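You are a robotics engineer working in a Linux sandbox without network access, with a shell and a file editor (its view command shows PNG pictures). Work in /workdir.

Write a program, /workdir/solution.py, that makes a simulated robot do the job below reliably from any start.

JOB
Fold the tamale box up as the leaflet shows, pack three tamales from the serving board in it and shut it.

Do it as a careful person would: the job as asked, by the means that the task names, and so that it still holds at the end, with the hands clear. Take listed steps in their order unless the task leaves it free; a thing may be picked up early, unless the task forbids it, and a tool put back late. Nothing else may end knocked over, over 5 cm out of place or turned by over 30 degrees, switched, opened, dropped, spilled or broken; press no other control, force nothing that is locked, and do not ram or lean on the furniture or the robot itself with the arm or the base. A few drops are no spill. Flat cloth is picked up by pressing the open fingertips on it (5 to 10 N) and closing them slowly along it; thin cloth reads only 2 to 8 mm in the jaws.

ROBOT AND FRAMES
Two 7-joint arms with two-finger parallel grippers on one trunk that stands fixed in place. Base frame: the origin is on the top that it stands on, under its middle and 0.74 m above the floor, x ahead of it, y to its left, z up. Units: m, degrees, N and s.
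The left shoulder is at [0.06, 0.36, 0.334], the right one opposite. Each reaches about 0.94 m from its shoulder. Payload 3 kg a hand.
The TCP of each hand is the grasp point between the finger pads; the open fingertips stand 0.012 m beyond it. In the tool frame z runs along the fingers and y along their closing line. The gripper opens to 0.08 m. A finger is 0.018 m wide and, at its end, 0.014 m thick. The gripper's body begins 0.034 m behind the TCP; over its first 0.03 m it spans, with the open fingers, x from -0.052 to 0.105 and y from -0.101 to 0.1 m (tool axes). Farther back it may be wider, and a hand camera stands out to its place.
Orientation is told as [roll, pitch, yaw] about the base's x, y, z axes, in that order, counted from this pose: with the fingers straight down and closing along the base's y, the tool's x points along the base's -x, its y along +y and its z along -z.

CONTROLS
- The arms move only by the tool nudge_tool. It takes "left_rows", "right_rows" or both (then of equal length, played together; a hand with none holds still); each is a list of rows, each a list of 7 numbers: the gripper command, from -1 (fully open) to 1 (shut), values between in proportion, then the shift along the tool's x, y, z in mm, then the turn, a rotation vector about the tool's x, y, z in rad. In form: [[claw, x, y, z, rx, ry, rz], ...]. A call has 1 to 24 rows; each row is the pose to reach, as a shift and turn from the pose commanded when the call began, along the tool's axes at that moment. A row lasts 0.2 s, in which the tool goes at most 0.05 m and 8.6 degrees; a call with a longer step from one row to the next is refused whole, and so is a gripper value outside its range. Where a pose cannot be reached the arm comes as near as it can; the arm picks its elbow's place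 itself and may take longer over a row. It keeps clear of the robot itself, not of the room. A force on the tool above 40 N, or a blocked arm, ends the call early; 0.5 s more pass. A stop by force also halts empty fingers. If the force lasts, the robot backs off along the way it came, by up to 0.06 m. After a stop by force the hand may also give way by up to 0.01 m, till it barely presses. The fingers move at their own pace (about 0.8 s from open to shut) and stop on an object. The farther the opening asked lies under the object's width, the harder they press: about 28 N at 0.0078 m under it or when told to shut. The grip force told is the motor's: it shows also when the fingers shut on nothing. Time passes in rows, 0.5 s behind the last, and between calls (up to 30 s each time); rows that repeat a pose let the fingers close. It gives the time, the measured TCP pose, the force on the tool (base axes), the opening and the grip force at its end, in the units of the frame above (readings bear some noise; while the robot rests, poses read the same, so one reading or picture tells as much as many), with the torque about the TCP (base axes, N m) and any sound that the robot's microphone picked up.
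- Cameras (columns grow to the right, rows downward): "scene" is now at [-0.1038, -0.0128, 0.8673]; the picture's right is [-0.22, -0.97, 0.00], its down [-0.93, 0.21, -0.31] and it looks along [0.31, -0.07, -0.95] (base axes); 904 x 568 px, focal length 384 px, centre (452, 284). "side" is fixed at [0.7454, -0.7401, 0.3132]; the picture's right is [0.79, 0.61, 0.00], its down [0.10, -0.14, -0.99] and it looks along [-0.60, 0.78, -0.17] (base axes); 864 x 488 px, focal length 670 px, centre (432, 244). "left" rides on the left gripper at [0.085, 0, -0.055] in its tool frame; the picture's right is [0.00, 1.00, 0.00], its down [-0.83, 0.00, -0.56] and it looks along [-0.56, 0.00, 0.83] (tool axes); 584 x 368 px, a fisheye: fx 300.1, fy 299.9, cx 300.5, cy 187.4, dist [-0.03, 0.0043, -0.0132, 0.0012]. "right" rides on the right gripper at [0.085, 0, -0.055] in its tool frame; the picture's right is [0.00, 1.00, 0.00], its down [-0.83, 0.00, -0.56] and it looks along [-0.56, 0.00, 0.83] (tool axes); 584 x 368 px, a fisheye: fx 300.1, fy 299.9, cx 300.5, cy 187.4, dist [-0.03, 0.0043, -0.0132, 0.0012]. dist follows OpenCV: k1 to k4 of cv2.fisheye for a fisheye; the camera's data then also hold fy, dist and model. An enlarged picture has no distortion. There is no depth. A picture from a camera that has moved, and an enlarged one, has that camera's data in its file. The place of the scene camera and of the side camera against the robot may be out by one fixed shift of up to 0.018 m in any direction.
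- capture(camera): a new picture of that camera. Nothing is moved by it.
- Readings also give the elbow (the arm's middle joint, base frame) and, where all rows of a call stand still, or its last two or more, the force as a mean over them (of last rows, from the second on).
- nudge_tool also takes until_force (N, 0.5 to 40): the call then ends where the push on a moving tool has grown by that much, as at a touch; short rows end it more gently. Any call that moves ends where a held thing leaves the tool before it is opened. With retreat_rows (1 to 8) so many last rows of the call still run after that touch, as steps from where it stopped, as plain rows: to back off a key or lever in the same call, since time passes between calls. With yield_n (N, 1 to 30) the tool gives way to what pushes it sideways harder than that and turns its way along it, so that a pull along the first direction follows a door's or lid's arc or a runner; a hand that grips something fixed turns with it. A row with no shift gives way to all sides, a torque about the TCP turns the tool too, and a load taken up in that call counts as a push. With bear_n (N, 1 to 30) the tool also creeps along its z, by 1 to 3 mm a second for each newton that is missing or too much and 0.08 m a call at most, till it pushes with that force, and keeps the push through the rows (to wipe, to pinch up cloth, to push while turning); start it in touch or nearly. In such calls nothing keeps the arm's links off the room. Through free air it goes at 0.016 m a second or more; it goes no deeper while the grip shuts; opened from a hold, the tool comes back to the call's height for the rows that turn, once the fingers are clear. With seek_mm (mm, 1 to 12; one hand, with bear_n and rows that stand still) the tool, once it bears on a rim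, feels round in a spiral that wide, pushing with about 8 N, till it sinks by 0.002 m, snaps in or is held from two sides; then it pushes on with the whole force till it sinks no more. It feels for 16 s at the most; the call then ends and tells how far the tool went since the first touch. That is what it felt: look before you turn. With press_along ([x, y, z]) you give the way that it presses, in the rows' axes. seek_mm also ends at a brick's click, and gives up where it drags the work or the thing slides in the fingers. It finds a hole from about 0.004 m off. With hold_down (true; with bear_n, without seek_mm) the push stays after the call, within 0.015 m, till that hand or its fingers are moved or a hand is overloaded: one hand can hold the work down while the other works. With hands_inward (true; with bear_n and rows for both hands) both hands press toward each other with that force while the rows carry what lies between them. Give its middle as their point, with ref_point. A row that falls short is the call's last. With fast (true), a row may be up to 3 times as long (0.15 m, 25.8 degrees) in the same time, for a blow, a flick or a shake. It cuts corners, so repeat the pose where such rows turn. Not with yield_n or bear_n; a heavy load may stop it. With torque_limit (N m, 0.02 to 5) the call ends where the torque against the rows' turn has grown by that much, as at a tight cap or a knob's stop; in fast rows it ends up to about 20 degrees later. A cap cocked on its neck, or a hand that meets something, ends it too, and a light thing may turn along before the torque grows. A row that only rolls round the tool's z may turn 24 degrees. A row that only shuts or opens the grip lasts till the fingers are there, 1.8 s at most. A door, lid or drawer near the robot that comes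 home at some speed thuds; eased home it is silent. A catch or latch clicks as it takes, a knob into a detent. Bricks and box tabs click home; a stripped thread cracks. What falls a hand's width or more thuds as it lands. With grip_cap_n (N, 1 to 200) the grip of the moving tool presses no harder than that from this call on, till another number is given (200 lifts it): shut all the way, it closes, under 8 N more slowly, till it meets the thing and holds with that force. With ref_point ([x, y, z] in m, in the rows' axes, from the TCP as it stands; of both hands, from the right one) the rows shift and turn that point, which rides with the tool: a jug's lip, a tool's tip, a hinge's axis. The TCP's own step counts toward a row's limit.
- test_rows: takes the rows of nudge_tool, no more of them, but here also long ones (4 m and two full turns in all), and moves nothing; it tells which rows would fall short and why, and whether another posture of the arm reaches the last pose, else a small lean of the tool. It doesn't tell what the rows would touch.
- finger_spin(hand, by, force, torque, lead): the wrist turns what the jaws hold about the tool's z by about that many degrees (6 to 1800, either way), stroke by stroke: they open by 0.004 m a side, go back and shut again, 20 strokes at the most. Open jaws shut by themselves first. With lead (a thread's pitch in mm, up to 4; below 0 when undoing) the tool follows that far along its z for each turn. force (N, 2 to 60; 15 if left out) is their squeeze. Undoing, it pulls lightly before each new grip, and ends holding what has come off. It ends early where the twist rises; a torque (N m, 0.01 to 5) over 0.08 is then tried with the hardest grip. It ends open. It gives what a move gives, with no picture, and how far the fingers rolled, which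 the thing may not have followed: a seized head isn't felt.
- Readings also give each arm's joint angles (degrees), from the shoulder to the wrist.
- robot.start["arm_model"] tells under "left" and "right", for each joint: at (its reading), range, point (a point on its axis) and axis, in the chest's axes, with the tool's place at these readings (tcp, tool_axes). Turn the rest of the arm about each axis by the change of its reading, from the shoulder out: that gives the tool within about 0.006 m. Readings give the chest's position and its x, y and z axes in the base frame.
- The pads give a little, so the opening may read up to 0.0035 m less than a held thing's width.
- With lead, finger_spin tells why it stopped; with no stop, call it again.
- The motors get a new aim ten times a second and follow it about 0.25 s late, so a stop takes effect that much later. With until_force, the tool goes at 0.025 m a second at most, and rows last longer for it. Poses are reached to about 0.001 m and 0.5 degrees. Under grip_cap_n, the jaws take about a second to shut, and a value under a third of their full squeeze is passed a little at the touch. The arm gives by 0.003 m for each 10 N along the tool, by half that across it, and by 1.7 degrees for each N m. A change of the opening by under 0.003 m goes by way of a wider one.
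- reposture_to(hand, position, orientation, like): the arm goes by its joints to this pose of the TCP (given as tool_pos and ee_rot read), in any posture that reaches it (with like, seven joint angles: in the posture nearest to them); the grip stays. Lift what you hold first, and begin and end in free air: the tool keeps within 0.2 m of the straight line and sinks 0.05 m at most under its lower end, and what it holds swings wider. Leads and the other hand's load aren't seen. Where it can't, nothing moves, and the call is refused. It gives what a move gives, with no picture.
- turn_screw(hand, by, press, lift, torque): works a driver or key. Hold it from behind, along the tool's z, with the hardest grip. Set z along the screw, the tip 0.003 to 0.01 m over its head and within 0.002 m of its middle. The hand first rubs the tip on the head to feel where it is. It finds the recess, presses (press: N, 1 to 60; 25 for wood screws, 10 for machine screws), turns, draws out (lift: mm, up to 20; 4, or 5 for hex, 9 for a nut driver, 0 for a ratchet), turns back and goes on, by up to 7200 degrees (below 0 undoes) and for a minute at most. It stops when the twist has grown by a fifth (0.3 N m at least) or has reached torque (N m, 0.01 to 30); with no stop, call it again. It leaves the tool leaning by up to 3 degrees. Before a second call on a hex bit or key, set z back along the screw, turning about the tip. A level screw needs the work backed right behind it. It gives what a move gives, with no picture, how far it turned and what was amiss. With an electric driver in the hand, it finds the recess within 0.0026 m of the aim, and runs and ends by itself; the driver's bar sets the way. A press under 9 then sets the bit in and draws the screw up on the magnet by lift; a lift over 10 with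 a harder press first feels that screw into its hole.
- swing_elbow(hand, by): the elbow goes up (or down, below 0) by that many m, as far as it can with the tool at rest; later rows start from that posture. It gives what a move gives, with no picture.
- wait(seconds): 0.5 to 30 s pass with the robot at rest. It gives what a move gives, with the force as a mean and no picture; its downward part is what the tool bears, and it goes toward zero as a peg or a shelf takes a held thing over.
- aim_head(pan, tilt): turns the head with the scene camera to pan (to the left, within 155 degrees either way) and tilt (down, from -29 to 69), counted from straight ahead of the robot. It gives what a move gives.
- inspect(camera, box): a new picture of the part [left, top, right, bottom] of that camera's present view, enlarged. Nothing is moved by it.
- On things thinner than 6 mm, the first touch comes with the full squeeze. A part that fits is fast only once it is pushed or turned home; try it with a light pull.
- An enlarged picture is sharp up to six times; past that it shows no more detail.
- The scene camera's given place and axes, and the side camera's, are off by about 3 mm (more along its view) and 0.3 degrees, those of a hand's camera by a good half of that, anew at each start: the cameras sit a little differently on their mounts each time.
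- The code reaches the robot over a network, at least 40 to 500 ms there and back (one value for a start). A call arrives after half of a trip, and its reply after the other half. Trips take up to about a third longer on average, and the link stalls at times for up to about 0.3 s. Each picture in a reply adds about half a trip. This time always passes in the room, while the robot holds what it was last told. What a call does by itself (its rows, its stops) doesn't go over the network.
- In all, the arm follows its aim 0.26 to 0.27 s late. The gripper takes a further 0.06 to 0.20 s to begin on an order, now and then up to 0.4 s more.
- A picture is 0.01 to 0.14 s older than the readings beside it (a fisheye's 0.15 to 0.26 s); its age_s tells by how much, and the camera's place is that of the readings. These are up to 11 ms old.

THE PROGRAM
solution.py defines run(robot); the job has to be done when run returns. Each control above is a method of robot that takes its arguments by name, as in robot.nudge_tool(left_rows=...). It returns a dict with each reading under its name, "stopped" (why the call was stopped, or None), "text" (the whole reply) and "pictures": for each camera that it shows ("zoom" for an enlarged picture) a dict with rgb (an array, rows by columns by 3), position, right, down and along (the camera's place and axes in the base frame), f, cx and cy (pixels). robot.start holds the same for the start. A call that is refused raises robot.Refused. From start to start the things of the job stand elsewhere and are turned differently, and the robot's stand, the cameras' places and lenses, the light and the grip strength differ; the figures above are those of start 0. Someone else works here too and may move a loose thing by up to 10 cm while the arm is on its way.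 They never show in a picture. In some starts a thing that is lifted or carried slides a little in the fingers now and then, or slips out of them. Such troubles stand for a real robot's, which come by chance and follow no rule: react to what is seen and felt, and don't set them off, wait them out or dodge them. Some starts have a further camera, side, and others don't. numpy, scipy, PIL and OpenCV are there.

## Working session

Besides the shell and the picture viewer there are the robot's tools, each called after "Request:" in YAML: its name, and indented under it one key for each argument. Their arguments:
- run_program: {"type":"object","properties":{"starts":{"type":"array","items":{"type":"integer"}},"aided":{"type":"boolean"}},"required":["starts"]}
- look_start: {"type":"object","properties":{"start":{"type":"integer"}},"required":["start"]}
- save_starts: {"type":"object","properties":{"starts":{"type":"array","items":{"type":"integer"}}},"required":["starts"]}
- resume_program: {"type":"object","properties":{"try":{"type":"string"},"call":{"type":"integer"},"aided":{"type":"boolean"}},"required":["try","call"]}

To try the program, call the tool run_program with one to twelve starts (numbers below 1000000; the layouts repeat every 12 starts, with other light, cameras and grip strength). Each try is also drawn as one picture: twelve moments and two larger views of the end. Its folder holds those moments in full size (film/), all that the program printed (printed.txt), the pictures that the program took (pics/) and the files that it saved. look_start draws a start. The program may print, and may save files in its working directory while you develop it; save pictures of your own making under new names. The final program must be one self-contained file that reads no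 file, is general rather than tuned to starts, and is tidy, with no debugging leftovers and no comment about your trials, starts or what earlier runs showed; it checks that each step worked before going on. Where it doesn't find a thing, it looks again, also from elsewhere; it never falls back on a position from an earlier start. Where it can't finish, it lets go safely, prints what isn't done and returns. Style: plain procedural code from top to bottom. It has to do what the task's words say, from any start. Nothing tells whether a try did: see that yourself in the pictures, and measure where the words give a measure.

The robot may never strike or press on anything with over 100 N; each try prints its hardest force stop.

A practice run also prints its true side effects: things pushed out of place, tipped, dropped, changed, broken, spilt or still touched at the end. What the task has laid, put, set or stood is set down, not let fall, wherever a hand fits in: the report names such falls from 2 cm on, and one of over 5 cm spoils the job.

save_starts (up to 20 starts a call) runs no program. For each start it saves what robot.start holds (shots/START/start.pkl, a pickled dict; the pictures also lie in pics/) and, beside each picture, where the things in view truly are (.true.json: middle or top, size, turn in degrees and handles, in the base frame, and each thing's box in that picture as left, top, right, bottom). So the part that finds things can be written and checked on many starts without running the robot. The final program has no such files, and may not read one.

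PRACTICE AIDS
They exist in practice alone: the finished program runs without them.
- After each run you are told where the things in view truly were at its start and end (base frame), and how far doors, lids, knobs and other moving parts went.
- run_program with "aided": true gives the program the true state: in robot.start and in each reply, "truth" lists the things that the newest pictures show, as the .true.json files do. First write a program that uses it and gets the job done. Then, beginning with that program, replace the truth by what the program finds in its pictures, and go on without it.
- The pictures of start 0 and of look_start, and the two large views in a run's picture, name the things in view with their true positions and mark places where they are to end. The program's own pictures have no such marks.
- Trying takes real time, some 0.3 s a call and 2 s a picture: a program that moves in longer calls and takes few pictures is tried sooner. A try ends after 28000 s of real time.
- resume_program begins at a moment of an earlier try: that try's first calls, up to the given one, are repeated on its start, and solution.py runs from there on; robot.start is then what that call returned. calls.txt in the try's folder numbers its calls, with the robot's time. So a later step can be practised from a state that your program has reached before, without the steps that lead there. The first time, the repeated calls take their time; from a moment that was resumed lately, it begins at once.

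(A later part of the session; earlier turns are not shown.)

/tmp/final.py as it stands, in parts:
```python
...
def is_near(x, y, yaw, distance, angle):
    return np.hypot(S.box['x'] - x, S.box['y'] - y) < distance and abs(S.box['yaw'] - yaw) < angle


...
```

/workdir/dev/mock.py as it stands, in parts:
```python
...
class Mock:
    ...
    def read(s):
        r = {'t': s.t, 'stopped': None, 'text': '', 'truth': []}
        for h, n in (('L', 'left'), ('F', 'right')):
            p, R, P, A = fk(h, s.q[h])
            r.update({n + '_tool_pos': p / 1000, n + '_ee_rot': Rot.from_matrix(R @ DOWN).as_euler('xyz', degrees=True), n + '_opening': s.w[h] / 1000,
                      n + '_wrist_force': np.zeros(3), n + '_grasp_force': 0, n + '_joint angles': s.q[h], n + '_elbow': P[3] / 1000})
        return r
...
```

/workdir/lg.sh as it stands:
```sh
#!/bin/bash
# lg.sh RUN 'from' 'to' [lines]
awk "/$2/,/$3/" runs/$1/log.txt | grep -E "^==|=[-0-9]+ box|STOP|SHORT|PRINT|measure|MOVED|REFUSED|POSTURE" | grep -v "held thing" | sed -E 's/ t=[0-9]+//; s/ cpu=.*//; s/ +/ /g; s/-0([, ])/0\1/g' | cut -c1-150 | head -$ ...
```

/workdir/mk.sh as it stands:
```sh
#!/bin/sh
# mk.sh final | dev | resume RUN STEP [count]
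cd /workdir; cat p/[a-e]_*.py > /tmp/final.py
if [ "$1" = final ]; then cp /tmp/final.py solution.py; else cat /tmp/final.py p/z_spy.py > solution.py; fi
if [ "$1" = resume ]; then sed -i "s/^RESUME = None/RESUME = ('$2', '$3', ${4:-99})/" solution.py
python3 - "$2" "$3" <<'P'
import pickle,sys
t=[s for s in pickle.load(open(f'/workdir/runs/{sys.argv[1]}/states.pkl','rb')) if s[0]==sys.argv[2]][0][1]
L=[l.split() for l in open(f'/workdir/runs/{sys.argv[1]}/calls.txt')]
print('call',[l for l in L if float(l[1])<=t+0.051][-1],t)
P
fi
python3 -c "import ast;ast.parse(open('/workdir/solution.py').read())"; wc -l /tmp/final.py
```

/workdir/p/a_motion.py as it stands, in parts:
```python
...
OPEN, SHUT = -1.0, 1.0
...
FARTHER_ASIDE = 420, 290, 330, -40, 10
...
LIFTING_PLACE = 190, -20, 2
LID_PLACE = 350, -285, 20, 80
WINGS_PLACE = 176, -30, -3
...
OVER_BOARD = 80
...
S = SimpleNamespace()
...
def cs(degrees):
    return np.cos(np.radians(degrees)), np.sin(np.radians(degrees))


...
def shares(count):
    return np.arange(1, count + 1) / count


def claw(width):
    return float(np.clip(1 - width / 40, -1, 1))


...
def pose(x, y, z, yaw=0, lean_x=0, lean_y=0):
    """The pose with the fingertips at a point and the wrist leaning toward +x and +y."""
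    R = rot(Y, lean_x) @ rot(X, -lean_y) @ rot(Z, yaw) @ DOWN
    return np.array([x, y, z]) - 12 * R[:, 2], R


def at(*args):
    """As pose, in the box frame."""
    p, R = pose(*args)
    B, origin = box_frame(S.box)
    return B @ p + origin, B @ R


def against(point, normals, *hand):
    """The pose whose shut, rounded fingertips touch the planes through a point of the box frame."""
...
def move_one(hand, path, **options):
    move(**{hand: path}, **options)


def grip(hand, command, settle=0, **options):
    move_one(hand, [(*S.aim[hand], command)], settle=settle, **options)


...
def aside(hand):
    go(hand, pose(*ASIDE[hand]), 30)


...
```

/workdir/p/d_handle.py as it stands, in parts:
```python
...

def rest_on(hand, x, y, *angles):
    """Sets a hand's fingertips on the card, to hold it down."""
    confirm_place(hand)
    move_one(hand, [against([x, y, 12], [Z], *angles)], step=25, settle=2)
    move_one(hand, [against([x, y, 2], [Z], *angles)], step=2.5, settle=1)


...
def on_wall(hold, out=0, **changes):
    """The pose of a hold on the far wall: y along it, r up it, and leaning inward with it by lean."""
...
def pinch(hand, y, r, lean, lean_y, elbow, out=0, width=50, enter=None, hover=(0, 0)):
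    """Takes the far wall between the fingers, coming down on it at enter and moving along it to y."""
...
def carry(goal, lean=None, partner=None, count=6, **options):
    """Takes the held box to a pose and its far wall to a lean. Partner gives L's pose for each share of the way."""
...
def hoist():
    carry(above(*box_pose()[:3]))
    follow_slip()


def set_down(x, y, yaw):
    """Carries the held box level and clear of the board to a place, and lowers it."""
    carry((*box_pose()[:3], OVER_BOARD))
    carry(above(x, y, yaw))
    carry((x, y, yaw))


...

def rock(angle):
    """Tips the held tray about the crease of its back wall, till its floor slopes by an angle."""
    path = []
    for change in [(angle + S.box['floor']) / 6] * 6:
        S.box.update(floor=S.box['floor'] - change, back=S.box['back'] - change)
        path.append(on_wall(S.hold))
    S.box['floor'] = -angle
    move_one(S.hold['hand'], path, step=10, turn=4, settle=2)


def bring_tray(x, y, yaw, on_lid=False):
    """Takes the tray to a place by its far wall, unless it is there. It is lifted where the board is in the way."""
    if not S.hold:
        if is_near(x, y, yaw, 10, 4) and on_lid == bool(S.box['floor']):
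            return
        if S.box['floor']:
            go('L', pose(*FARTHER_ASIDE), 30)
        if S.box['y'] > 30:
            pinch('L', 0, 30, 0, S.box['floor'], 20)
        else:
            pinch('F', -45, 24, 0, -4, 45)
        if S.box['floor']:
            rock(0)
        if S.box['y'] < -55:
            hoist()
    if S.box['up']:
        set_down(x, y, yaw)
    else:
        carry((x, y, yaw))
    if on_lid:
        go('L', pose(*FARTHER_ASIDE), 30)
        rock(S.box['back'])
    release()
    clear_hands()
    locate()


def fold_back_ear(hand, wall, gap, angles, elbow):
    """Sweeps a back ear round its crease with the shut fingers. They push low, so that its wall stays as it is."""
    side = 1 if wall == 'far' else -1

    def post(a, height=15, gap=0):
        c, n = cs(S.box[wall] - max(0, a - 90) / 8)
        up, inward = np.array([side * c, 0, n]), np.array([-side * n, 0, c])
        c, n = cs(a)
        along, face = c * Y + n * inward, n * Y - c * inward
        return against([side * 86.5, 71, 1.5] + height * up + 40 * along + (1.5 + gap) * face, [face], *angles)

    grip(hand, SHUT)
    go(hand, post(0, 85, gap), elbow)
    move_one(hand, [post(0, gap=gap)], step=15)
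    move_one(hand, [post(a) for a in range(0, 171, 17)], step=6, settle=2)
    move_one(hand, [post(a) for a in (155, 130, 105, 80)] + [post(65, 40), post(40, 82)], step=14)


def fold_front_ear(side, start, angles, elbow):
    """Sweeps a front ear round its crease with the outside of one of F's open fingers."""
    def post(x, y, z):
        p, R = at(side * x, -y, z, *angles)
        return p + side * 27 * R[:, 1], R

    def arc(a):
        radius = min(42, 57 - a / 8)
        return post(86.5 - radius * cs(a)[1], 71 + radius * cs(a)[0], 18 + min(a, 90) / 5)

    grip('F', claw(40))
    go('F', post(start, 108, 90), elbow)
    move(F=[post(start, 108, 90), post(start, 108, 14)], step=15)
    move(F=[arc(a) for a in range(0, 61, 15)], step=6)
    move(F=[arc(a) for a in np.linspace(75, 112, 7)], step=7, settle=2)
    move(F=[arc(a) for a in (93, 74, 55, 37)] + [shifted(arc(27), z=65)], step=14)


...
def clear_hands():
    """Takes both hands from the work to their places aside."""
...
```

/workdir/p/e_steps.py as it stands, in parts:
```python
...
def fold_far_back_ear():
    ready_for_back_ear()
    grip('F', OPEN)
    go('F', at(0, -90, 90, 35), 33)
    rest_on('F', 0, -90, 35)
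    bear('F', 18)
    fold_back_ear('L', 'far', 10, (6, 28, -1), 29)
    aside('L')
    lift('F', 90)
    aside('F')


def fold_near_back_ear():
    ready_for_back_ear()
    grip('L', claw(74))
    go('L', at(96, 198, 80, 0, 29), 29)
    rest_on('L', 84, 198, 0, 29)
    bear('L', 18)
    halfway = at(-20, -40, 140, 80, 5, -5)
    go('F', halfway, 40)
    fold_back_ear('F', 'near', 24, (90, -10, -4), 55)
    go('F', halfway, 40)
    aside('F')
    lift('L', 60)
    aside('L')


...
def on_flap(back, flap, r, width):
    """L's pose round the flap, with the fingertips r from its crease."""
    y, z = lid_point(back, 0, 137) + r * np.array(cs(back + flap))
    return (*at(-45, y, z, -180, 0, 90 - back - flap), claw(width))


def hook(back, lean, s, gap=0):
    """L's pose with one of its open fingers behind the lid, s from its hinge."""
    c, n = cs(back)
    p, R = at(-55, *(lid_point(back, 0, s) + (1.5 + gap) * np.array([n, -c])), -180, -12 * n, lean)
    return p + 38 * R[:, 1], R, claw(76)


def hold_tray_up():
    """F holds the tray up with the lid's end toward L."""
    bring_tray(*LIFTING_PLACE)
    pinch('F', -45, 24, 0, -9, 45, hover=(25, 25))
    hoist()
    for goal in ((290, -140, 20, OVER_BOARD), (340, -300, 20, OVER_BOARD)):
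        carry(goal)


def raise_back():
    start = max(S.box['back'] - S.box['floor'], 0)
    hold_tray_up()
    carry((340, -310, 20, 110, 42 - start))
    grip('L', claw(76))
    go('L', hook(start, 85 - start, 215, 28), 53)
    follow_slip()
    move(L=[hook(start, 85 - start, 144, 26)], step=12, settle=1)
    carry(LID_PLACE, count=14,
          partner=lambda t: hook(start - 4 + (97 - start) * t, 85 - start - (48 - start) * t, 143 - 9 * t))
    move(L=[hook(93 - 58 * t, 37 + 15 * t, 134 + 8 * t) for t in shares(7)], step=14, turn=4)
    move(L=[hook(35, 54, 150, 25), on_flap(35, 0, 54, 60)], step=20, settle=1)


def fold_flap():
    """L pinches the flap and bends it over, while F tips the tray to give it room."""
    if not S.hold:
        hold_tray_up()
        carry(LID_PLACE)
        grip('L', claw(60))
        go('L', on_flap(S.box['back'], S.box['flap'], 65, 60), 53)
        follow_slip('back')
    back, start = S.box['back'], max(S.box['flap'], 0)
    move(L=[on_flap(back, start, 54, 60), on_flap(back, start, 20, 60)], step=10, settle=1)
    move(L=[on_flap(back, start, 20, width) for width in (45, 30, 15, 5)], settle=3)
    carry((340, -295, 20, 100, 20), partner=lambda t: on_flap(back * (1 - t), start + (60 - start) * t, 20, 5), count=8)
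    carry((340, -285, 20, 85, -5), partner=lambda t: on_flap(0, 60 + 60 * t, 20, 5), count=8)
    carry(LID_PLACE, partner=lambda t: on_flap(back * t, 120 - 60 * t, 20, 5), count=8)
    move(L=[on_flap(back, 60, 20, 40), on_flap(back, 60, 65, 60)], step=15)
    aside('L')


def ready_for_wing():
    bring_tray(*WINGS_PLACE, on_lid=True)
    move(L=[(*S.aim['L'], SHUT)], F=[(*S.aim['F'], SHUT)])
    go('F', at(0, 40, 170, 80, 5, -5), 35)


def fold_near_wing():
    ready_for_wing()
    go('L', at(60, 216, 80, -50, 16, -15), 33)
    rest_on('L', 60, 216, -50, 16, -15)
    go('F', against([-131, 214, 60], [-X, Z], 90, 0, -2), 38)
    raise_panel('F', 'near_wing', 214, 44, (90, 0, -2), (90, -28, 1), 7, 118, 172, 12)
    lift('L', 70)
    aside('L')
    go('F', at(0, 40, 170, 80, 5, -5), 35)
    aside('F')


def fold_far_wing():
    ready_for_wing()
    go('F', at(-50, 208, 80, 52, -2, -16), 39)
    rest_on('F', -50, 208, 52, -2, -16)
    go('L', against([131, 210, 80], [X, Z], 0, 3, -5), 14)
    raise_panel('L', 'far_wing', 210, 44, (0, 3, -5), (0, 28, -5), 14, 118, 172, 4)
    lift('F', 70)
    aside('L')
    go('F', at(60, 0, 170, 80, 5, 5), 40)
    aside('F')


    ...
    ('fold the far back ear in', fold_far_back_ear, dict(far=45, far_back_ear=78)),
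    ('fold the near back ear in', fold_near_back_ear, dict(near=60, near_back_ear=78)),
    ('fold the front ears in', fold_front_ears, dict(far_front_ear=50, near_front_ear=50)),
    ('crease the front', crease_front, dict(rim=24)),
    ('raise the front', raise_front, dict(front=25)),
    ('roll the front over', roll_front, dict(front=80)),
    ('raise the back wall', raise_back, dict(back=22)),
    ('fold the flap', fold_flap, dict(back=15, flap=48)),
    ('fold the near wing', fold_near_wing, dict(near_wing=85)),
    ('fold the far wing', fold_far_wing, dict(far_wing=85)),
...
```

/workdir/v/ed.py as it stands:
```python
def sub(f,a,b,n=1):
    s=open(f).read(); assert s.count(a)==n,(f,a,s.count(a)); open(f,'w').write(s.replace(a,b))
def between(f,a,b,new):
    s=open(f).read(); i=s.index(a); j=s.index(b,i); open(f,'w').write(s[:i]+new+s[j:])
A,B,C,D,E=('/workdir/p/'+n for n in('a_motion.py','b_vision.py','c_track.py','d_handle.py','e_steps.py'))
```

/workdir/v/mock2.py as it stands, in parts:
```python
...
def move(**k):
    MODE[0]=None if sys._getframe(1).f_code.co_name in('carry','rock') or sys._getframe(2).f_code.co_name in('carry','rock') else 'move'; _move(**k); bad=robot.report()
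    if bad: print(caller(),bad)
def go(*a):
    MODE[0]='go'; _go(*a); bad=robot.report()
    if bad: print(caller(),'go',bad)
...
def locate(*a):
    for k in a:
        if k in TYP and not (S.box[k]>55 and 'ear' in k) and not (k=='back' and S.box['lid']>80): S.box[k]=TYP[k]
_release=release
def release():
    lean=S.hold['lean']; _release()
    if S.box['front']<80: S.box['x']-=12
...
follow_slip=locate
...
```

```bash
cd /workdir; export OMP_NUM_THREADS=1; cat > /tmp/e.py <<'P'
exec(open('v/ed.py').read())
between(D,'def fold_back_ear','def fold_front_ear','''def fold_back_ear(hand, wall, width, first, last, elbow):
    """Sweeps a back ear round its crease with a finger that pushes low down, till the ear lies against its wall.

    The hand's angles go from first to last on the way.
    """
    side = 1 if wall == 'far' else -1

    def post(a, rise=0, gap=0):
        c, n = cs(S.box[wall] - max(0, a - 90) / 8)
        up, inward = np.array([side * c, 0, n]), np.array([-side * n, 0, c])
        c, n = cs(a)
        along, face = c * Y + n * inward, n * Y - c * inward
        p, R = against([side * 86.5, 71, 1.5] + 18 * up + 40 * along + (1.5 + gap) * face, [face],
                       *(first + np.subtract(last, first) * np.clip(a / 90 - 0.5, 0, 1)))
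        return np.maximum(p - width / 2 * R[:, 1], [-np.inf, -np.inf, 23]) + rise * Z, R

    start = 0 if S.box[f'{wall}_back_ear'] < 25 else 45
    grip(hand, claw(width))
    go(hand, post(start, 70, 10), elbow)
    move_one(hand, [post(start, 0, 10)], step=15)
    move_one(hand, [post(a) for a in np.linspace(start, 171, 11)], step=6, settle=2)
    move_one(hand, [post(a) for a in (155, 130, 105, 80)] + [post(65, 20), post(50, 65)], step=14)


''')
sub(D,"with the outside of one of F's open fingers","with the pad of one of F's open fingers")
sub(E,"fold_back_ear('L', 'far', 10, (6, 28, -1), 29)","fold_back_ear('L', 'far', 0, (6, 28, -1), (6, 28, -1), 29)")
sub(E,"fold_back_ear('F', 'near', 24, (90, -10, -4), 55)","fold_back_ear('F', 'near', 42, (90, -11, -4), (90, -2, -5), 55)")
between(E,'def hold_tray_up','def ready_for_wing','''def hold_tray_up():
    """F holds the tray up with the lid's end toward L."""
    if not S.hold:
        bring_tray(*LIFTING_PLACE)
        pinch('F', -45, 24, 0, -9, 45, hover=(25, 25))
        hoist()
        carry((290, -140, 20, OVER_BOARD))
        carry(LID_PLACE)


def raise_back():
    """L takes the lid and the back wall up from behind, while F tips the tray toward it and back."""
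    hold_tray_up()
    start = max(S.box['back'], 0)
    carry((340, -310, 20, 110, 42 - start))
    grip('L', claw(76))
    go('L', hook(start, 85 - start, 215, 28), 53)
    follow_slip()
    move(L=[hook(start, 85 - start, 144, 26)], step=12, settle=1)
    carry(LID_PLACE, count=14,
          partner=lambda t: hook(start - 4 + (97 - start) * t, 85 - start - (48 - start) * t, 143 - 9 * t))
    move(L=[hook(93 - 58 * t, 37 + 15 * t, 134 + 8 * t) for t in shares(7)], step=14, turn=4)
    move(L=[hook(35, 54, 150, 25), on_flap(35, 0, 54, 60)], step=20, settle=1)


def fold_flap():
    """L pinches the flap and bends it over, while F tips the tray to give it room."""
    if not S.hold:
        hold_tray_up()
        grip('L', claw(60))
        go('L', on_flap(S.box['back'], S.box['flap'], 65, 60), 53)
        follow_slip('back')
    back, start = S.box['back'], max(S.box['flap'], 0)
    move(L=[on_flap(back, start, 54, 60), on_flap(back, start, 20, 60)], step=10, settle=1)
    move(L=[on_flap(back, start, 20, width) for width in (45, 30, 15, 5)], settle=3)
    carry((340, -295, 20, 100, 20), partner=lambda t: on_flap(back * (1 - t), start + (60 - start) * t, 20, 5), count=8)
    carry((340, -285, 20, 85, -8), partner=lambda t: on_flap(0, 60 + 66 * t, 20, 5), count=8)
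    carry(LID_PLACE, partner=lambda t: on_flap(14 * t, 126 - 68 * t, 20, 5 + 20 * t), count=8)
    move(L=[on_flap(14, 58, 20, 50), on_flap(14, 58, 65, 60)], step=15)
    aside('L')


''')
sub(E,"dict(near=60, near_back_ear=78)","dict(near=56, near_back_ear=78)")
sub(E,"dict(far_front_ear=50, near_front_ear=50)","dict(near=58, far_front_ear=50, near_front_ear=50)")
sub(E,"raise_front, dict(front=25)","raise_front, dict(near=50, front=25)")
sub(E,"""dict(back=15, flap=48)),
""","""dict(back=0, flap=48)),
    ('raise the back wall again', raise_back, dict(back=22)),
""")
P
python3 /tmp/e.py; sed -i "s/if k in TYP and not (S.box\[k\]>55 and 'ear' in k) and not (k=='back' and S.box\['lid'\]>80)/if k in TYP and not (S.box[k]>55 and 'ear' in k) and not (k=='back' and (S.box['lid']>80 or S.box[k]==10))/" v/mock2.py; ./mk.sh dev; python3 v/mock2.py 2>&1 | sed -n '/far back ear/,/front ears/p;/raise the back/,/pack/p' | cut -c1-200
```

```text
1636 /tmp/final.py
== fold the far back ear in 247
   wander [-10. -14. -51.]
== fold the near back ear in 311
   wander [45. 16. 10.]
   wander [45. 16. 10.]
== fold the front ears in 358
== raise the back wall 521
   wander [47.  0. 20.]
   wander [68.  4. -9.]
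raise_back:1376 arms=19(hand/wrist)
== fold the flap 571
fold_flap:1395 Lcard=-20(move5)
   wander [53. -2. -6.]
fold_flap:1396 go Lcard=-6(go20)
== raise the back wall again 595
   wander [69.  4. -9.]
raise_back:1376 arms=19(hand/wrist)
== fold the near wing 620
set_down:1002 Fself=45(strip/l2)
set_down:1003 arms=20(hand/l7) Fself=48(strip/l2)
   wander [146.  21.  -3.]
bring_tray:1045 go arms=17(hand/l7)
fold_near_wing:1409 go arms=18(wrist/hand)
raise_panel:928 arms=18(hand/hand)
raise_panel:931 arms=17(hand/hand)
raise_panel:935 arms=20(hand/hand)
== fold the far wing 728
bear:53 Fcard=4(move5)
raise_panel:928 arms=12(hand/l7)
raise_panel:931 arms=10(hand/hand)
raise_panel:935 arms=14(hand/l7)
== pack three tamales 803
```

```bash
cd /workdir; sed -n '/^def hold_tray_up\|^def fold_flap\|^def raise_back/,/^def sort_tamales/p' p_a/e_steps.py | head -70; grep -n "raise the back\|flap'" p_a/e_steps.py | tail -3
```

```text
def fold_flap():
    start = max(S.box['flap'], 0)
    present_lid(lambda: on_flap(-2, start, 80, 60))
    move(L=[on_flap(-2, start, 20, 60)], step=10, settle=1)
    move(L=[on_flap(-2, start, 20, width) for width in (45, 30, 15, 5)], settle=3)
    carry((340, -295, 20, 100, 20), partner=lambda t: on_flap(0, start + (60 - start) * t, 20, 5), count=8)
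    carry((340, -285, 20, 85, -5), partner=lambda t: on_flap(0, 60 + 60 * t, 20, 5), count=8)
    move(L=[on_flap(0, 120 - 60 * t, 20, 5) for t in shares(6)], step=10, turn=4)
    move(L=[on_flap(0, 60, 20, 40), on_flap(0, 60, 65, 60)], step=15)
    carry(LID_PRESENTED, partner=lambda t: hook(0, 30 + 55 * t, 175, 83 * t - 55), count=8)


def raise_back():
    start = max(S.box['back'], 0)
    if not S.hold:
        present_lid(lambda: hook(start, 85, 175, 28))
    move(L=[hook(start, 85, 121, 26)], step=12, settle=1)
    carry((350, -270, 20, OVER_BOARD), count=14,
          partner=lambda t: hook(start - 4 + (97 - start) * t, 85 - 48 * t, 120 - 4 * t))
    S.box['back'] = 33
    move(L=[hook(93 - 58 * t, 37 + 11 * t, 116 + 4 * t) for t in shares(7)], step=14, turn=4)
    move(L=[hook(35, 48, 170, 10), pose(310, 40, 260, -150, 5, 10)], step=20)
    aside('L')
    set_down(*PACKING_PLACE)
    release()


def sort_tamales(view):
228:    start = max(S.box['flap'], 0)
421:    ('fold the flap', fold_flap, dict(flap=48)),
422:    ('raise the back wall', raise_back, dict(back=22)),
```

```bash
cd /workdir; export OMP_NUM_THREADS=1; cat > /tmp/e.py <<'P'
exec(open('v/ed.py').read())
sub(E,'''    move(L=[hook(35, 54, 150, 25), on_flap(35, 0, 54, 60)], step=20, settle=1)
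''','''    move(L=[hook(35, 54, 150, 25), on_flap(35, 0, 70, 76)], step=20)
    aside('L')
''')
sub(E,'''    if not S.hold:
        hold_tray_up()
        grip('L', claw(60))
        go('L', on_flap(S.box['back'], S.box['flap'], 65, 60), 53)
        follow_slip('back')
    back, start = S.box['back'], max(S.box['flap'], 0)
    move(L=[on_flap(back, start, 54, 60), on_flap(back, start, 20, 60)], step=10, settle=1)
''','''    hold_tray_up()
    start = max(S.box['flap'], 0)
    grip('L', claw(60))
    go('L', on_flap(S.box['back'], start, 70, 60), 53)
    follow_slip('back')
    back = S.box['back']
    move(L=[on_flap(back, start, 58, 60), on_flap(back, start, 20, 60)], step=10, settle=1)
''')
between(D,'def bring_tray','def fold_back_ear','''def bring_tray(x, y, yaw, on_lid=False):
    """Takes the tray to a place by its far wall, unless it is there. It is lifted where the board is in the way."""
    if not S.hold and S.box['y'] > 30:
        pinch('L', 0, 30, 0, S.box['floor'], 20)
        rock(0)
        carry((x, y, yaw))
        release()
        locate()
    if not S.hold and is_near(x, y, yaw, 10, 4) and on_lid == bool(S.box['floor']):
        return
    if on_lid or S.box['floor']:
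        go('L', pose(*FARTHER_ASIDE), 30)
    if not S.hold:
        pinch('F', -45, 24, 0, -4, 45)
        rock(0)
        if S.box['y'] < -55:
            hoist()
    if S.box['up']:
        set_down(x, y, yaw)
    else:
        carry((x, y, yaw))
    if on_lid:
        rock(S.box['back'])
    release()
    clear_hands()
    locate()


''')
P
python3 /tmp/e.py; ./mk.sh dev; python3 v/mock2.py 2>&1 | sed -n '/raise the back/,/shut/p' | cut -c1-200
```

```text
1638 /tmp/final.py
== raise the back wall 521
   wander [47.  0. 20.]
   wander [68.  4. -9.]
raise_back:1377 arms=19(hand/wrist)
   wander [108.  15.  -6.]
raise_back:1381 go Lself=43(strip/l2)
== fold the flap 575
   wander [108.  15.  -6.]
fold_flap:1389 go Lself=43(strip/l2)
fold_flap:1397 Lcard=-20(move5)
   wander [53. -2. -6.]
fold_flap:1398 go Lcard=-6(go20)
== raise the back wall again 604
   wander [69.  4. -9.]
raise_back:1377 arms=19(hand/wrist)
   wander [107.  16.  -7.]
raise_back:1381 go Lself=42(strip/l2)
== fold the near wing 633
set_down:1002 Fself=45(strip/l2)
set_down:1003 Fself=48(strip/l2)
fold_near_wing:1411 go arms=18(wrist/hand)
raise_panel:928 arms=18(hand/hand)
raise_panel:931 arms=17(hand/hand)
raise_panel:935 arms=20(hand/hand)
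== fold the far wing 742
bear:53 Fcard=4(move5)
raise_panel:928 arms=12(hand/l7)
raise_panel:931 arms=10(hand/hand)
raise_panel:935 arms=14(hand/l7)
== pack three tamales 816
   wander [ 42. -11.  -3.]
lay_tamale:1122 Lcard=1(move7)
lay_tamale:1126 Lcard=1(move7)
   wander [ -5. -14. -38.]
   wander [ 70. -16.  23.]
lay_tamale:1122 Lcard=1(move1)
lay_tamale:1126 Lcard=1(move1)
spread_tamales:1449 Lcard=2(move0)
spread_tamales:1450 Lcard=2(move0)
spread_tamales:1451 Lcard=2(move0)
   wander [  6. -31. 123.]
lay_tamale:1122 Lcard=2(move0)
lay_tamale:1126 Lcard=2(move0)
   wander [50.  3. 21.]
== shut the box 954
```

Request:
run_program:
  starts: [106,122]
  aided: true

```text
start 106: the program ran to its end; ended at 445 s after 226 calls; force stops 2, the hardest at 40 N; side effects: none; picture: runs/099_start106/film.png
truly, at the start (base frame, m): tamale box middle [0.199, 0.117, 0.002], turned 9.0 degrees; tamale middle [0.072, -0.195, 0.022], turned 5.0 degrees; tamale box inside top [0.198, 0.118, 0.003], turned 9.0 degrees; tamale middle [0.154, -0.195, 0.022], turned 0.0 degrees; tamale middle [0.236, -0.195, 0.022], turned -5.0 degrees; tamale box right front ear middle [0.326, 0.035, 0.002], turned to -0.0 degrees (shut 90.0, open 0.0); tamale box right side middle [0.311, 0.134, 0.002], turned to -0.0 degrees (shut 90.0, open 0.0); tamale box right back ear middle [0.295, 0.233, 0.002], turned to 0.0 degrees (shut 90.0, open 0.0)
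truly, at the end (base frame, m): tamale box middle [0.182, 0.076, 0.002], turned -1.0 degrees; tamale middle [0.072, -0.195, 0.022], turned 5.0 degrees; tamale box inside top [0.182, 0.078, 0.003], turned -1.0 degrees; tamale middle [0.154, -0.195, 0.022], turned 0.0 degrees; tamale middle [0.236, -0.195, 0.022], turned -5.0 degrees; tamale box right back ear middle [0.273, 0.139, 0.04], turned to 102.6 degrees (shut 90.0, open 0.0); serving board middle [0.154, -0.195, 0.006], turned 90.0 degrees; tamale box right front ear middle [0.287, -0.026, 0.018], turned to 0.0 degrees (shut 90.0, open 0.0); tamale box right side middle [0.289, 0.074, 0.018], turned to 38.6 degrees (shut 90.0, open 0.0); tamale box inner wall middle [0.178, -0.084, 0.002], turned to -0.0 degrees (shut 90.0, open 0.0); tamale box right lid wing middle [0.288, 0.273, 0.002], turned to 0.2 degrees (shut 90.0, open 0.0); tamale box wall top middle [0.179, -0.054, 0.002], turned to 0.2 degrees (shut 90.0, open 0.0); tamale box back wall middle [0.184, 0.177, 0.002], turned to 0.0 degrees (shut 90.0, open 0.0); tamale box front wall middle [0.18, -0.024, 0.002], turned to -0.0 degrees (shut 90.0, open 0.0); tamale box lid middle [0.186, 0.273, 0.002], turned to -0.0 degrees (shut 90.0, open 0.0); tamale box left back ear middle [0.085, 0.177, 0.026], turned to -15.5 degrees (shut 90.0, open 0.0)
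truly, parts that move: tamale box right front ear turns from 90 (shut) to 0 (open) degrees: -0 at the start, -0 to -0 on the way, 0 at the end; tamale box right side turns from 90 (shut) to 0 (open) degrees: -0 at the start, -0 to 110.6 on the way, 38.6 at the end; tamale box right back ear turns from 90 (shut) to 0 (open) degrees: 0 at the start, -1.2 to 172 on the way, 102.6 at the end; tamale box right lid wing turns from 90 (shut) to 0 (open) degrees: 0 at the start, 0 to 0.2 on the way, 0.2 at the end; tamale box inner wall turns from 90 (shut) to 0 (open) degrees: -0 at the start, -0 to -0 on the way, -0 at the end; tamale box wall top turns from 90 (shut) to 0 (open) degrees: -0 at the start, -0 to 1.2 on the way, 0.2 at the end; tamale box front wall turns from 90 (shut) to 0 (open) degrees: -0 at the start, -0 to 0.3 on the way, -0 at the end; tamale box left front ear turns from 90 (shut) to 0 (open) degrees: -0 at the start, -36.2 to 0.1 on the way, -13.8 at the end
[252] Trying to fold the far back ear in: the card is not bent far enough.
[313] Trying to fold the far back ear in: the card is not bent far enough.
[345] Trying to fold the far back ear in: the card is not bent far enough.
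[378] Trying to fold the far back ear in: the card is not bent far enough.
[411] Trying to fold the far back ear in: the card is not bent far enough.
[444] Trying to fold the far back ear in: the card is not bent far enough.
[444] Stopped: six attempts failed. Not done: fold the far back ear in, fold the near back ear in, fold the front ears in, crease the front, raise the front, roll the front over, raise the back wall, fold the flap, raise the back wall again, fold the near wing, fold the far wing, pack three tamales, shut the box.

start 122: the program ran to its end; ended at 1082 s after 535 calls; force stops 4, the hardest at 47 N; side effects: none; picture: runs/099_start122/film.png
truly, at the start (base frame, m): tamale box middle [0.138, -0.144, 0.002], turned 171.0 degrees; tamale middle [0.178, 0.195, 0.022], turned -175.0 degrees; tamale box inside top [0.137, -0.145, 0.003], turned 171.0 degrees; tamale middle [0.014, 0.195, 0.022], turned 175.0 degrees; tamale middle [0.096, 0.195, 0.022], turned -180.0 degrees; box leaflet middle [0.411, -0.19, 0.133], turned -90.0 degrees; tamale box left front ear middle [0.265, -0.063, 0.002], turned to -0.0 degrees (shut 90.0, open 0.0); tamale box left side middle [0.249, -0.161, 0.002], turned to -0.0 degrees (shut 90.0, open 0.0); tamale box inner wall middle [0.163, 0.014, 0.002], turned to -0.0 degrees (shut 90.0, open 0.0); tamale box wall top middle [0.158, -0.015, 0.002], turned to -0.0 degrees (shut 90.0, open 0.0); tamale box front wall middle [0.153, -0.044, 0.002], turned to -0.0 degrees (shut 90.0, open 0.0); door lever middle [0.722, 0.612, 0.281], turned to -0.0 degrees (shut 0.0, open 40.0); tamale box left back ear middle [0.234, -0.26, 0.002], turned to 0.0 degrees (shut 90.0, open 0.0)
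truly, at the end (base frame, m): tamale box middle [0.246, 0.053, 0.002], turned -177.0 degrees; tamale middle [0.304, 0.05, 0.013], turned -177.0 degrees; tamale box inside top [0.246, 0.051, 0.003], turned -177.0 degrees; tamale middle [0.19, 0.048, 0.013], turned -177.0 degrees; tamale middle [0.248, 0.051, 0.013], turned -178.0 degrees; tamale box wall top middle [0.242, 0.124, 0.055], turned to 82.3 degrees (shut 90.0, open 0.0); tamale box left front ear middle [0.3, 0.127, 0.028], turned to 89.6 degrees (shut 90.0, open 0.0); tamale box front wall middle [0.242, 0.127, 0.028], turned to 89.5 degrees (shut 90.0, open 0.0); tamale box lid flap middle [0.243, 0.115, 0.032], turned to 87.3 degrees (shut 90.0, open 0.0); tamale box inner wall middle [0.242, 0.12, 0.029], turned to 96.8 degrees (shut 90.0, open 0.0); box leaflet middle [0.454, -0.191, 0.133], turned -90.0 degrees; tamale box left lid wing middle [0.327, 0.053, 0.034], turned to 93.4 degrees (shut 90.0, open 0.0); tamale box left side middle [0.333, 0.057, 0.028], turned to 89.3 degrees (shut 90.0, open 0.0); tamale box lid middle [0.246, 0.046, 0.054], turned to 92.5 degrees (shut 90.0, open 0.0); tamale box right front ear middle [0.185, 0.12, 0.028], turned to 89.6 degrees (shut 90.0, open 0.0); tamale box left back ear middle [0.307, -0.015, 0.028], turned to 89.7 degrees (shut 90.0, open 0.0)
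truly, parts that move: tamale box left front ear turns from 90 (shut) to 0 (open) degrees: -0 at the start, -0 to 128.5 on the way, 89.6 at the end; tamale box left side turns from 90 (shut) to 0 (open) degrees: -0 at the start, -0 to 115.2 on the way, 89.3 at the end; tamale box inner wall turns from 90 (shut) to 0 (open) degrees: -0 at the start, -6.9 to 108.6 on the way, 96.8 at the end; tamale box wall top turns from 90 (shut) to 0 (open) degrees: -0 at the start, -0 to 97.8 on the way, 82.3 at the end; tamale box front wall turns from 90 (shut) to 0 (open) degrees: -0 at the start, -0.4 to 91.1 on the way, 89.5 at the end; door lever turns from 0 (shut) to 40 (open) degrees: -0 at the start, -0 to -0 on the way, -0 at the end; tamale box left back ear turns from 90 (shut) to 0 (open) degrees: 0 at the start, -1.6 to 172 on the way, 89.7 at the end; tamale box left lid wing turns from 90 (shut) to 0 (open) degrees: 0 at the start, 0 to 172 on the way, 93.4 at the end
[300] Trying to fold the far back ear in: the card is not bent far enough.
[966] Trying to pack three tamales: the tamale slipped out of the fingers.
[1054] (moved) shut the box
[1082] The box is folded, packed with three tamales and shut.
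```

```bash
cd /workdir; for s in 106 122; do echo "#### $s"; sed -n '/== fold the far back/,/== fold the front/p' runs/099_start$s/log.txt | grep -E "fold_back_ear:10(6[89]|7)|STOP|SHORT|PRINT|measure.*be=" | cut -c1-170 | head -20; done
```

```text
#### 106
fold_back_ear:1070 t=225 L=148,116,270 f=-0,-0,-0 w=0.1 |  box=184,77,-1
fold_back_ear:1071 t=228 go L  |  box=184,77,-1
   STOP in row 5 (right hand): the force on the tool passed its limit at 40 N (the readings are from after the
fold_back_ear:1072 t=232 L=114,110,13 f=0,0,1 w=0.1 | F=38 box=167,66,4
   STOP in row 4 (right hand): the force on the tool passed its limit at 40 N (the readings are from after the
fold_back_ear:1073 t=241 L=83,35,28 f=-0,1,0 w=0.1 | F=27 Fbe=172 box=163,59,1
fold_back_ear:1074 t=244 L=79,111,91 f=0,0,-0 w=0.1 | F=39 Fbe=92 box=163,59,1
   measure #25 S share=0.93 err [0.4 -0.0 0.2] F=39(39) Fbe=92(92) cpu=0.9
PRINT Trying to fold the far back ear in: the card is not bent far enough.
   measure #26 S share=0.95 err [0.3 0.1 0.2] F=39(39) Fbe=92(92) cpu=0.9
fold_back_ear:1070 t=293 L=150,117,270 f=-0,-0,-0 w=0.1 |  box=182,76,-1
fold_back_ear:1071 t=295 go L  |  box=182,76,-1
fold_back_ear:1072 t=296 L=90,119,21 f=1,1,0 w=0.1 |  box=182,76,-1
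fold_back_ear:1073 t=302 L=87,33,27 f=-0,1,1 w=0.1 | F=43 Fbe=172 box=182,76,-1
fold_back_ear:1074 t=305 L=83,110,92 f=-0,-0,-0 w=0.1 | Fbe=96 box=182,76,-1
   measure #32 S share=0.91 err [0.0 0.1 0.1] F=42(43) Fbe=96(96) cpu=0.7
PRINT Trying to fold the far back ear in: the card is not bent far enough.
   measure #33 S share=0.92 err [-0.0 0.1 0.1] F=42(43) Fbe=96(96) cpu=0.8
fold_back_ear:1070 t=324 L=151,116,270 f=0,0,-0 w=0.1 |  box=182,76,-1
fold_back_ear:1071 t=327 go L  |  box=182,76,-1
#### 122
   STOP in row 5 (right hand): the held thing left the tool; the commanded pose is now the measured one
fold_back_ear:1070 t=273 L=146,117,270 f=-0,0,0 w=0.0 |  box=187,76,-1
fold_back_ear:1071 t=276 go L  |  box=187,76,-1
   STOP in row 5 (left hand): the force on the tool passed its limit at 40 N (the readings are from after the 
fold_back_ear:1072 t=280 L=113,110,12 f=-0,-0,0 w=0.0 | F=44 Fbe=-2 MOVED box leaflet [6.0 0.0 0.0] box=174,69,4
   STOP in row 4 (left hand): the force on the tool passed its limit at 40 N (the readings are from after the 
fold_back_ear:1073 t=289 L=81,34,27 f=-0,1,1 w=0.0 | F=34 Fbe=172 box=172,59,0
fold_back_ear:1074 t=292 L=77,110,90 f=-0,1,-1 w=0.0 | F=44 Fbe=92 box=172,59,0
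   measure #34 S share=0.97 err [-0.2 -0.5 -0.3] F=45(44) Fbe=92(92) cpu=1.1
PRINT Trying to fold the far back ear in: the card is not bent far enough.
   measure #35 S share=0.99 err [-0.1 -0.5 -0.2] F=45(44) Fbe=92(92) cpu=1.0
fold_back_ear:1070 t=337 L=150,121,270 f=-0,-0,0 w=0.0 |  box=181,75,-2
fold_back_ear:1071 t=339 go L  |  box=181,75,-2
fold_back_ear:1072 t=341 L=88,120,22 f=0,-0,1 w=0.0 |  box=181,75,-2
fold_back_ear:1073 t=346 L=84,34,28 f=-1,0,0 w=0.0 | F=49 Fbe=172 box=181,75,-2
fold_back_ear:1074 t=349 L=80,111,93 f=0,0,0 w=0.0 | Fbe=96 box=181,75,-2
   measure #41 S share=0.98 err [-0.0 -0.7 -0.2] F=50(49) Fbe=97(96) cpu=0.8
fold_back_ear:1070 t=374 F=-20,-40,140 f=-0,0,0 w=41.9 |  box=181,76,-2
fold_back_ear:1071 t=376 go F  |  box=181,76,-2
fold_back_ear:1072 t=378 F=-95,109,17 f=-1,0,0 w=41.9 |  box=181,76,-2
```

```bash
cd /workdir; ./lg.sh 099_start122 '== raise the back' '== pack' 110 | cut -c1-170 | awk '!/measure/ || $0!=p {print} {p=$0}'
```

```text
== raise the back wall.2
 measure #58 SF share=0.97 err [-0.6 -0.1 -0.2] 
hoist:995 F=86,-46,26 f=0,0,0 w=2.6 | back=-3 box=210,-19,2 up=78 tilt=2
 measure #61 SLF share=0.76 err [-0.0 -2.1 -0.1 -0.3 -2.4] 
raise_back:1374 go L | lid=-2 box=339,-308,19 up=108 tilt=42
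 measure #64 SLF share=0.47 err [-3.0 -0.4 0.1 -2.2 -2.5] 
 measure #64 SLF share=0.26 err [-0.7 0.8 0.2 -5.3 1.9] 
 measure #64 SLF share=0.19 err [0.4 -6.8 1.8 -12.6 -14.2] 
 measure #64 SLF share=0.47 err [-3.0 -0.4 0.1 -2.2 -2.5] 
raise_back:1377 L=-60,37,212 f=0,0,0 w=75.9 F=86,-45,26 f=0,0,-1 w=2.6 | lid=10 box=349,-283,20 up=78 tilt=1
raise_back:1379 L=-58,211,142 f=-1,0,1 w=75.8 | back=36 box=349,-283,20 up=78 tilt=2
raise_back:1380 L=-44,287,151 f=0,0,0 w=75.8 | back=33 box=349,-283,20 up=78 tilt=2
 measure #67 SLF share=0.72 err [-1.9 -0.4 -0.0 -0.6 -0.4] back=34(33)
 measure #67 SLF share=0.31 err [3.6 -13.1 0.5 -12.0 -18.6] back=93(33)
 measure #67 SLF share=0.72 err [-1.9 -0.4 -0.0 -0.6 -0.4] back=34(33)
== fold the flap.1
 measure #70 SLF share=0.74 err [-1.1 -0.7 -0.4 -0.9 -0.9] back=34(33)
 measure #70 SLF share=0.73 err [-1.1 -0.7 -0.4 -0.9 -0.9] back=34(33)
 measure #70 SLF share=0.74 err [-1.1 -0.7 -0.4 -0.9 -0.9] back=34(33)
fold_flap:1393 L=-44,248,120 f=0,0,0 w=4.8 | back=35 box=349,-283,20 up=78 tilt=2
fold_flap:1394 L=-44,276,19 f=0,1,1 w=5.5 F=87,-45,25 f=0,-1,-2 w=2.6 | flap=46 box=340,-294,20 up=95 tilt=18
fold_flap:1395 L=-46,253,18 f=0,3,0 w=4.8 F=86,-45,26 f=1,-3,-1 w=2.6 | flap=119 box=340,-288,21 up=79 tilt=13
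fold_flap:1396 L=-45,265,67 f=0,0,0 w=24.9 F=87,-44,24 f=0,0,-1 w=2.6 | back=17 flap=62 box=351,-285,20 up=72 tilt=4
 measure #73 SLF share=0.72 err [-1.4 -0.4 -0.0 -1.4 -0.7] back=18(17) flap=63(62)
 measure #73 SLF share=0.72 err [-1.4 -0.5 -0.0 -1.4 -0.7] back=18(17) flap=62(62)
== raise the back wall again.2
 measure #76 SLF share=0.68 err [-3.0 0.5 -0.4 -0.4 -0.1] 
 measure #76 SLF share=0.24 err [1.9 -7.0 0.4 -13.0 -14.8] 
 measure #76 SLF share=0.68 err [-3.0 0.5 -0.4 -0.4 -0.1] 
raise_back:1377 L=-60,34,210 f=-1,0,3 w=75.5 F=87,-47,30 f=1,0,-3 w=2.7 | back=57 lid=11 box=353,-286,20 up=77 tilt=4
raise_back:1379 L=-58,212,143 f=0,0,0 w=76.1 | back=33 box=351,-287,20 up=81 tilt=2
 measure #79 SLF share=0.75 err [-1.7 -0.3 -0.4 -0.5 -0.7] back=35(33)
== fold the near wing.0
rock:1022 F=87,-8,95 f=0,0,0 w=2.6 | back=36 box=177,-17,-3 up=45 tilt=36
release:1009 F=96,-9,95 f=0,0,0 w=59.5 | back=32 box=177,-20,-3 up=38 tilt=31
 measure #80 S share=0.86 err [-0.3 0.4 0.3] 
 measure #80 S share=0.37 tipped=21(0) back=0 err [-6.3 -7.8 -5.0 26.8] 
fold_near_wing:1409 go L | back=29 box=176,-34,-3 tilt=2
 measure #82 SL share=0.46 err [0.6 1.6 0.8] 
 measure #82 SL share=0.38 tipped=11(2) back=0 err [-2.4 -4.2 -2.6 12.2] 
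 measure #82 SL share=0.45 err [0.6 1.6 0.8] 
 measure #82 SL share=0.38 tipped=11(2) back=0 err [-2.4 -4.2 -2.6 12.2] 
raise_panel:920 F=-114,213,36 f=-3,-2,-1 w=0.3 | Fw=2 Nw=62 box=179,-25,-3 up=34 tilt=28
raise_panel:922 F=-143,215,24 f=-1,1,1 w=0.3 | Nw=28 box=179,-25,-3 up=34 tilt=28
raise_panel:925 F=-83,214,30 f=-4,0,-2 w=0.3 | Nw=106 box=180,-25,-3 up=35 tilt=28
raise_panel:928 F=-45,215,15 f=-4,1,3 w=0.3 | Nw=165 box=180,-25,-3 up=34 tilt=28
raise_panel:931 F=-43,214,12 f=-3,2,4 w=0.3 | Nw=172 box=180,-25,-3 up=34 tilt=28
raise_panel:935 F=-118,215,72 f=0,-1,-1 w=0.3 | Nw=94 box=180,-25,-3 up=34 tilt=28
 measure #83 S share=0.35 err [8.2 14.8 6.7] Nw=72(94)
 measure #83 S share=1.00 tipped=28(28) back=0 err [-0.2 0.8 -0.2 -0.3] Nw=96(94)
== fold the far wing.7
 measure #85 SF share=0.33 err [8.4 16.0 5.9] 
 measure #85 SF share=1.00 tipped=28(28) back=0 err [-0.0 1.0 0.1 -0.4] 
raise_panel:920 L=110,211,39 f=8,1,8 w=0.0 | Fw=62 box=177,-24,-3 up=34 tilt=28
raise_panel:922 L=137,211,26 f=0,0,0 w=0.0 | Fw=28 box=177,-24,-3 up=34 tilt=28
raise_panel:925 L=78,211,27 f=4,-1,-1 w=0.0 | Fw=112 box=177,-24,-3 up=34 tilt=28
raise_panel:928 L=53,210,12 f=6,-1,3 w=0.0 | Fw=167 box=177,-24,-3 up=34 tilt=28
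raise_panel:931 L=53,210,10 f=4,1,10 w=0.0 | Fw=172 box=177,-24,-3 up=34 tilt=28
raise_panel:935 L=113,210,71 f=0,-1,0 w=0.0 | Fw=94 box=177,-24,-3 up=34 tilt=28
 measure #86 S share=0.43 err [8.6 5.7 6.6] Fw=108(94)
 measure #86 S share=1.00 tipped=28(28) back=0 err [-0.1 0.9 -0.3 -0.3] Fw=96(94)
== pack three tamales.5
```

```bash
cd /workdir; export OMP_NUM_THREADS=1; cat > /tmp/e.py <<'P'
exec(open('v/ed.py').read())
sub(D,"def post(a, rise=0, gap=0):","def post(a, height=19, gap=0):")
sub(D,"+ 18 * up +","+ height * up +")
sub(D,"[-np.inf, -np.inf, 23]) + rise * Z, R","[-np.inf, -np.inf, 23]), R")
sub(D,"post(start, 70, 10)","post(start, 90, 10)")
sub(D,"post(start, 0, 10)","post(start, 22, 10)")
sub(D,"[post(65, 20), post(50, 65)]","[post(65, 40), post(50, 88)]")
between(D,'def rock(','def fold_back_ear','''def level_tray():
    """Tips the held tray back onto its floor, if it rests on its lid."""
    path = []
    if S.box['floor']:
        for change in np.diff(np.linspace(0, S.box['floor'], 7)):
            S.box.update(floor=S.box['floor'] - change, back=S.box['back'] - change)
            path.append(on_wall(S.hold))
        S.box['floor'] = 0
        move_one(S.hold['hand'], path, step=10, turn=4, settle=2)


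def bring_tray(x, y, yaw, level=True):
    """Takes the tray to a place by its far wall, unless it is there. It is lifted where the board is in the way."""
    if not S.hold:
        if is_near(x, y, yaw, 10, 4) and not (level and S.box['floor']):
            return
        if S.box['y'] > 30:
            pinch('L', 0, 30, 0, S.box['floor'], 20)
        else:
            if S.box['floor']:
                go('L', pose(*FARTHER_ASIDE), 30)
            pinch('F', -45, 24, 0, -4, 45)
        level_tray()
        if S.box['y'] < -55:
            hoist()
    if S.box['up']:
        set_down(x, y, yaw)
    else:
        carry((x, y, yaw))
    release()
    clear_hands()
    locate()


def press_lid(hand, x, y, angles, elbow):
    """Presses the lid flat with a hand's fingertips. With its back wall raised, that tips the tray up."""
    arc = [against([x, 74 + (y - 74) * c, 12 + (y - 74) * n], [Z], *angles) for c, n in map(cs, (45, 30, 15))]
    go(hand, arc[0], elbow)
    rest_on(hand, x, y, *angles, via=arc)
    S.box.update(floor=S.box['floor'] - S.box['back'], back=0)


''')
sub(D,'''def rest_on(hand, x, y, *angles):''','''def rest_on(hand, x, y, *angles, via=()):''')
sub(D,'''    move_one(hand, [against([x, y, 12], [Z], *angles)], step=25, settle=2)''','''    move_one(hand, [*via, against([x, y, 12], [Z], *angles)], step=12 if via else 25, settle=2)''')
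sub(E,"bring_tray(*WINGS_PLACE, on_lid=True)","bring_tray(*WINGS_PLACE, level=False)")
sub(E,'''    go('L', at(60, 216, 80, -50, 16, -15), 33)
    rest_on('L', 60, 216, -50, 16, -15)
''','''    press_lid('L', 60, 216, (-50, 16, -15), 33)
''')
sub(E,'''    go('F', at(-50, 208, 80, 52, -2, -16), 39)
    rest_on('F', -50, 208, 52, -2, -16)
''','''    press_lid('F', -50, 208, (52, -2, -16), 39)
''')
P
python3 /tmp/e.py; ./mk.sh dev; sed -i "s/in('carry','rock')/in('carry','level_tray')/g" v/mock2.py; python3 v/mock2.py 2>&1 | sed -n '/far back ear/,/front ears/p;/fold the near wing/,/shut/p' | cut -c1-200
```

```text
1640 /tmp/final.py
== fold the far back ear in 247
   wander [-10. -14. -51.]
== fold the near back ear in 311
   wander [45. 16. 10.]
   wander [45. 16. 10.]
== fold the front ears in 358
== fold the near wing 633
set_down:1002 Fself=45(strip/l2)
set_down:1003 Fself=48(strip/l2)
release:1011 Fself=39(strip/l2)
release:1012 go Fself=39(strip/l2)
press_lid:1052 go arms=8(hand/hand)
rest_on:867 arms=10(hand/hand) Lcard=-20(move14)
rest_on:868 Lcard=-22(move12)
fold_near_wing:1414 go arms=15(wrist/hand)
raise_panel:928 arms=18(hand/hand)
raise_panel:931 arms=17(hand/hand)
raise_panel:935 arms=20(hand/hand)
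== fold the far wing 732
bear:53 Fcard=4(move5)
raise_panel:928 arms=12(hand/l7)
raise_panel:931 arms=10(hand/hand)
raise_panel:935 arms=14(hand/l7)
== pack three tamales 808
   wander [ 42. -11.  -3.]
lay_tamale:1126 Lcard=1(move7)
lay_tamale:1130 Lcard=1(move7)
   wander [ -5. -14. -38.]
   wander [ 70. -16.  23.]
lay_tamale:1126 Lcard=1(move1)
lay_tamale:1130 Lcard=1(move1)
spread_tamales:1451 Lcard=2(move0)
spread_tamales:1452 Lcard=2(move0)
spread_tamales:1453 Lcard=2(move0)
   wander [  6. -31. 123.]
lay_tamale:1126 Lcard=2(move0)
lay_tamale:1130 Lcard=2(move0)
   wander [50.  3. 21.]
== shut the box 945
```

```bash
cd /workdir; export OMP_NUM_THREADS=1; grep -c SHORT runs/098_start106/log.txt; grep -B3 -A1 REFUSED runs/098_start106/log.txt | cut -c1-150 | head -12; cat > /tmp/e.py <<'P'
exec(open('v/ed.py').read())
sub(E,'''    move(L=[(*S.aim['L'], SHUT)], F=[(*S.aim['F'], SHUT)])
    go('F', at(0, 40, 170, 80, 5, -5), 35)
''','''    move(L=[(*S.aim['L'], SHUT)], F=[(*S.aim['F'], SHUT)])
    return at(0, 40, 170, 80, 5, -5)
''')
sub(E,'''    ready_for_wing()
    press_lid('L', 60, 216, (-50, 16, -15), 33)
''','''    halfway = ready_for_wing()
    press_lid('L', 60, 216, (-50, 16, -15), 33)
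    go('F', halfway, 35)
''')
sub(E,'''    aside('L')
    go('F', at(0, 40, 170, 80, 5, -5), 35)
''','''    aside('L')
    go('F', halfway, 35)
''')
sub(E,'''    ready_for_wing()
    press_lid('F',''','''    go('F', ready_for_wing(), 35)
    press_lid('F',''')
sub(E,'''def ready_for_wing():
''','''def ready_for_wing():
    """Brings the tray to its place for the wings, and returns a pose by way of which F gets to them."""
''')
P
python3 /tmp/e.py; ./mk.sh dev;  python3 v/mock2.py 2>&1 | sed -n '/fold the near wing/,/pack/p' | cut -c1-200
```

```text
0
release:1012 t=688 go F  |  box=175,-33,-3
   measure #68 S share=0.97 err [0.7 1.6 0.2] F=90(89) back=14(14) flap=52(52) cpu=1.0
pinch:957 t=690 F=169,-191,189 f=0,0,-0 w=50.0 |  box=175,-33,-3
   REFUSED reposture_to it found no way there; nothing moved
pinch:958 t=693 F=85,-46,82 f=-0,0,1 w=50.0 |  box=175,-33,-3
   REFUSED reposture_to it found no way there; nothing moved
pinch:958 t=694 F=85,-46,82 f=0,0,0 w=50.0 |  box=175,-33,-3
--
release:1012 t=798 go F  |  box=177,-32,-3
   measure #83 S share=0.97 err [0.6 1.8 0.2] F=90(89) back=14(14) flap=53(53) cpu=1.5
pinch:957 t=801 F=166,-193,190 f=0,0,0 w=50.0 |  box=177,-32,-3
   REFUSED reposture_to it found no way there; nothing moved
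1642 /tmp/final.py
== fold the near wing 633
set_down:1002 Fself=45(strip/l2)
set_down:1003 Fself=48(strip/l2)
release:1011 Fself=39(strip/l2)
release:1012 go Fself=39(strip/l2)
rest_on:867 Lcard=-20(move14)
rest_on:868 Lcard=-22(move12)
fold_near_wing:1416 go arms=15(wrist/hand)
raise_panel:928 arms=18(hand/hand)
raise_panel:931 arms=17(hand/hand)
raise_panel:935 arms=20(hand/hand)
== fold the far wing 732
bear:53 Fcard=4(move5)
raise_panel:928 arms=12(hand/l7)
raise_panel:931 arms=10(hand/hand)
raise_panel:935 arms=14(hand/l7)
== pack three tamales 808
```

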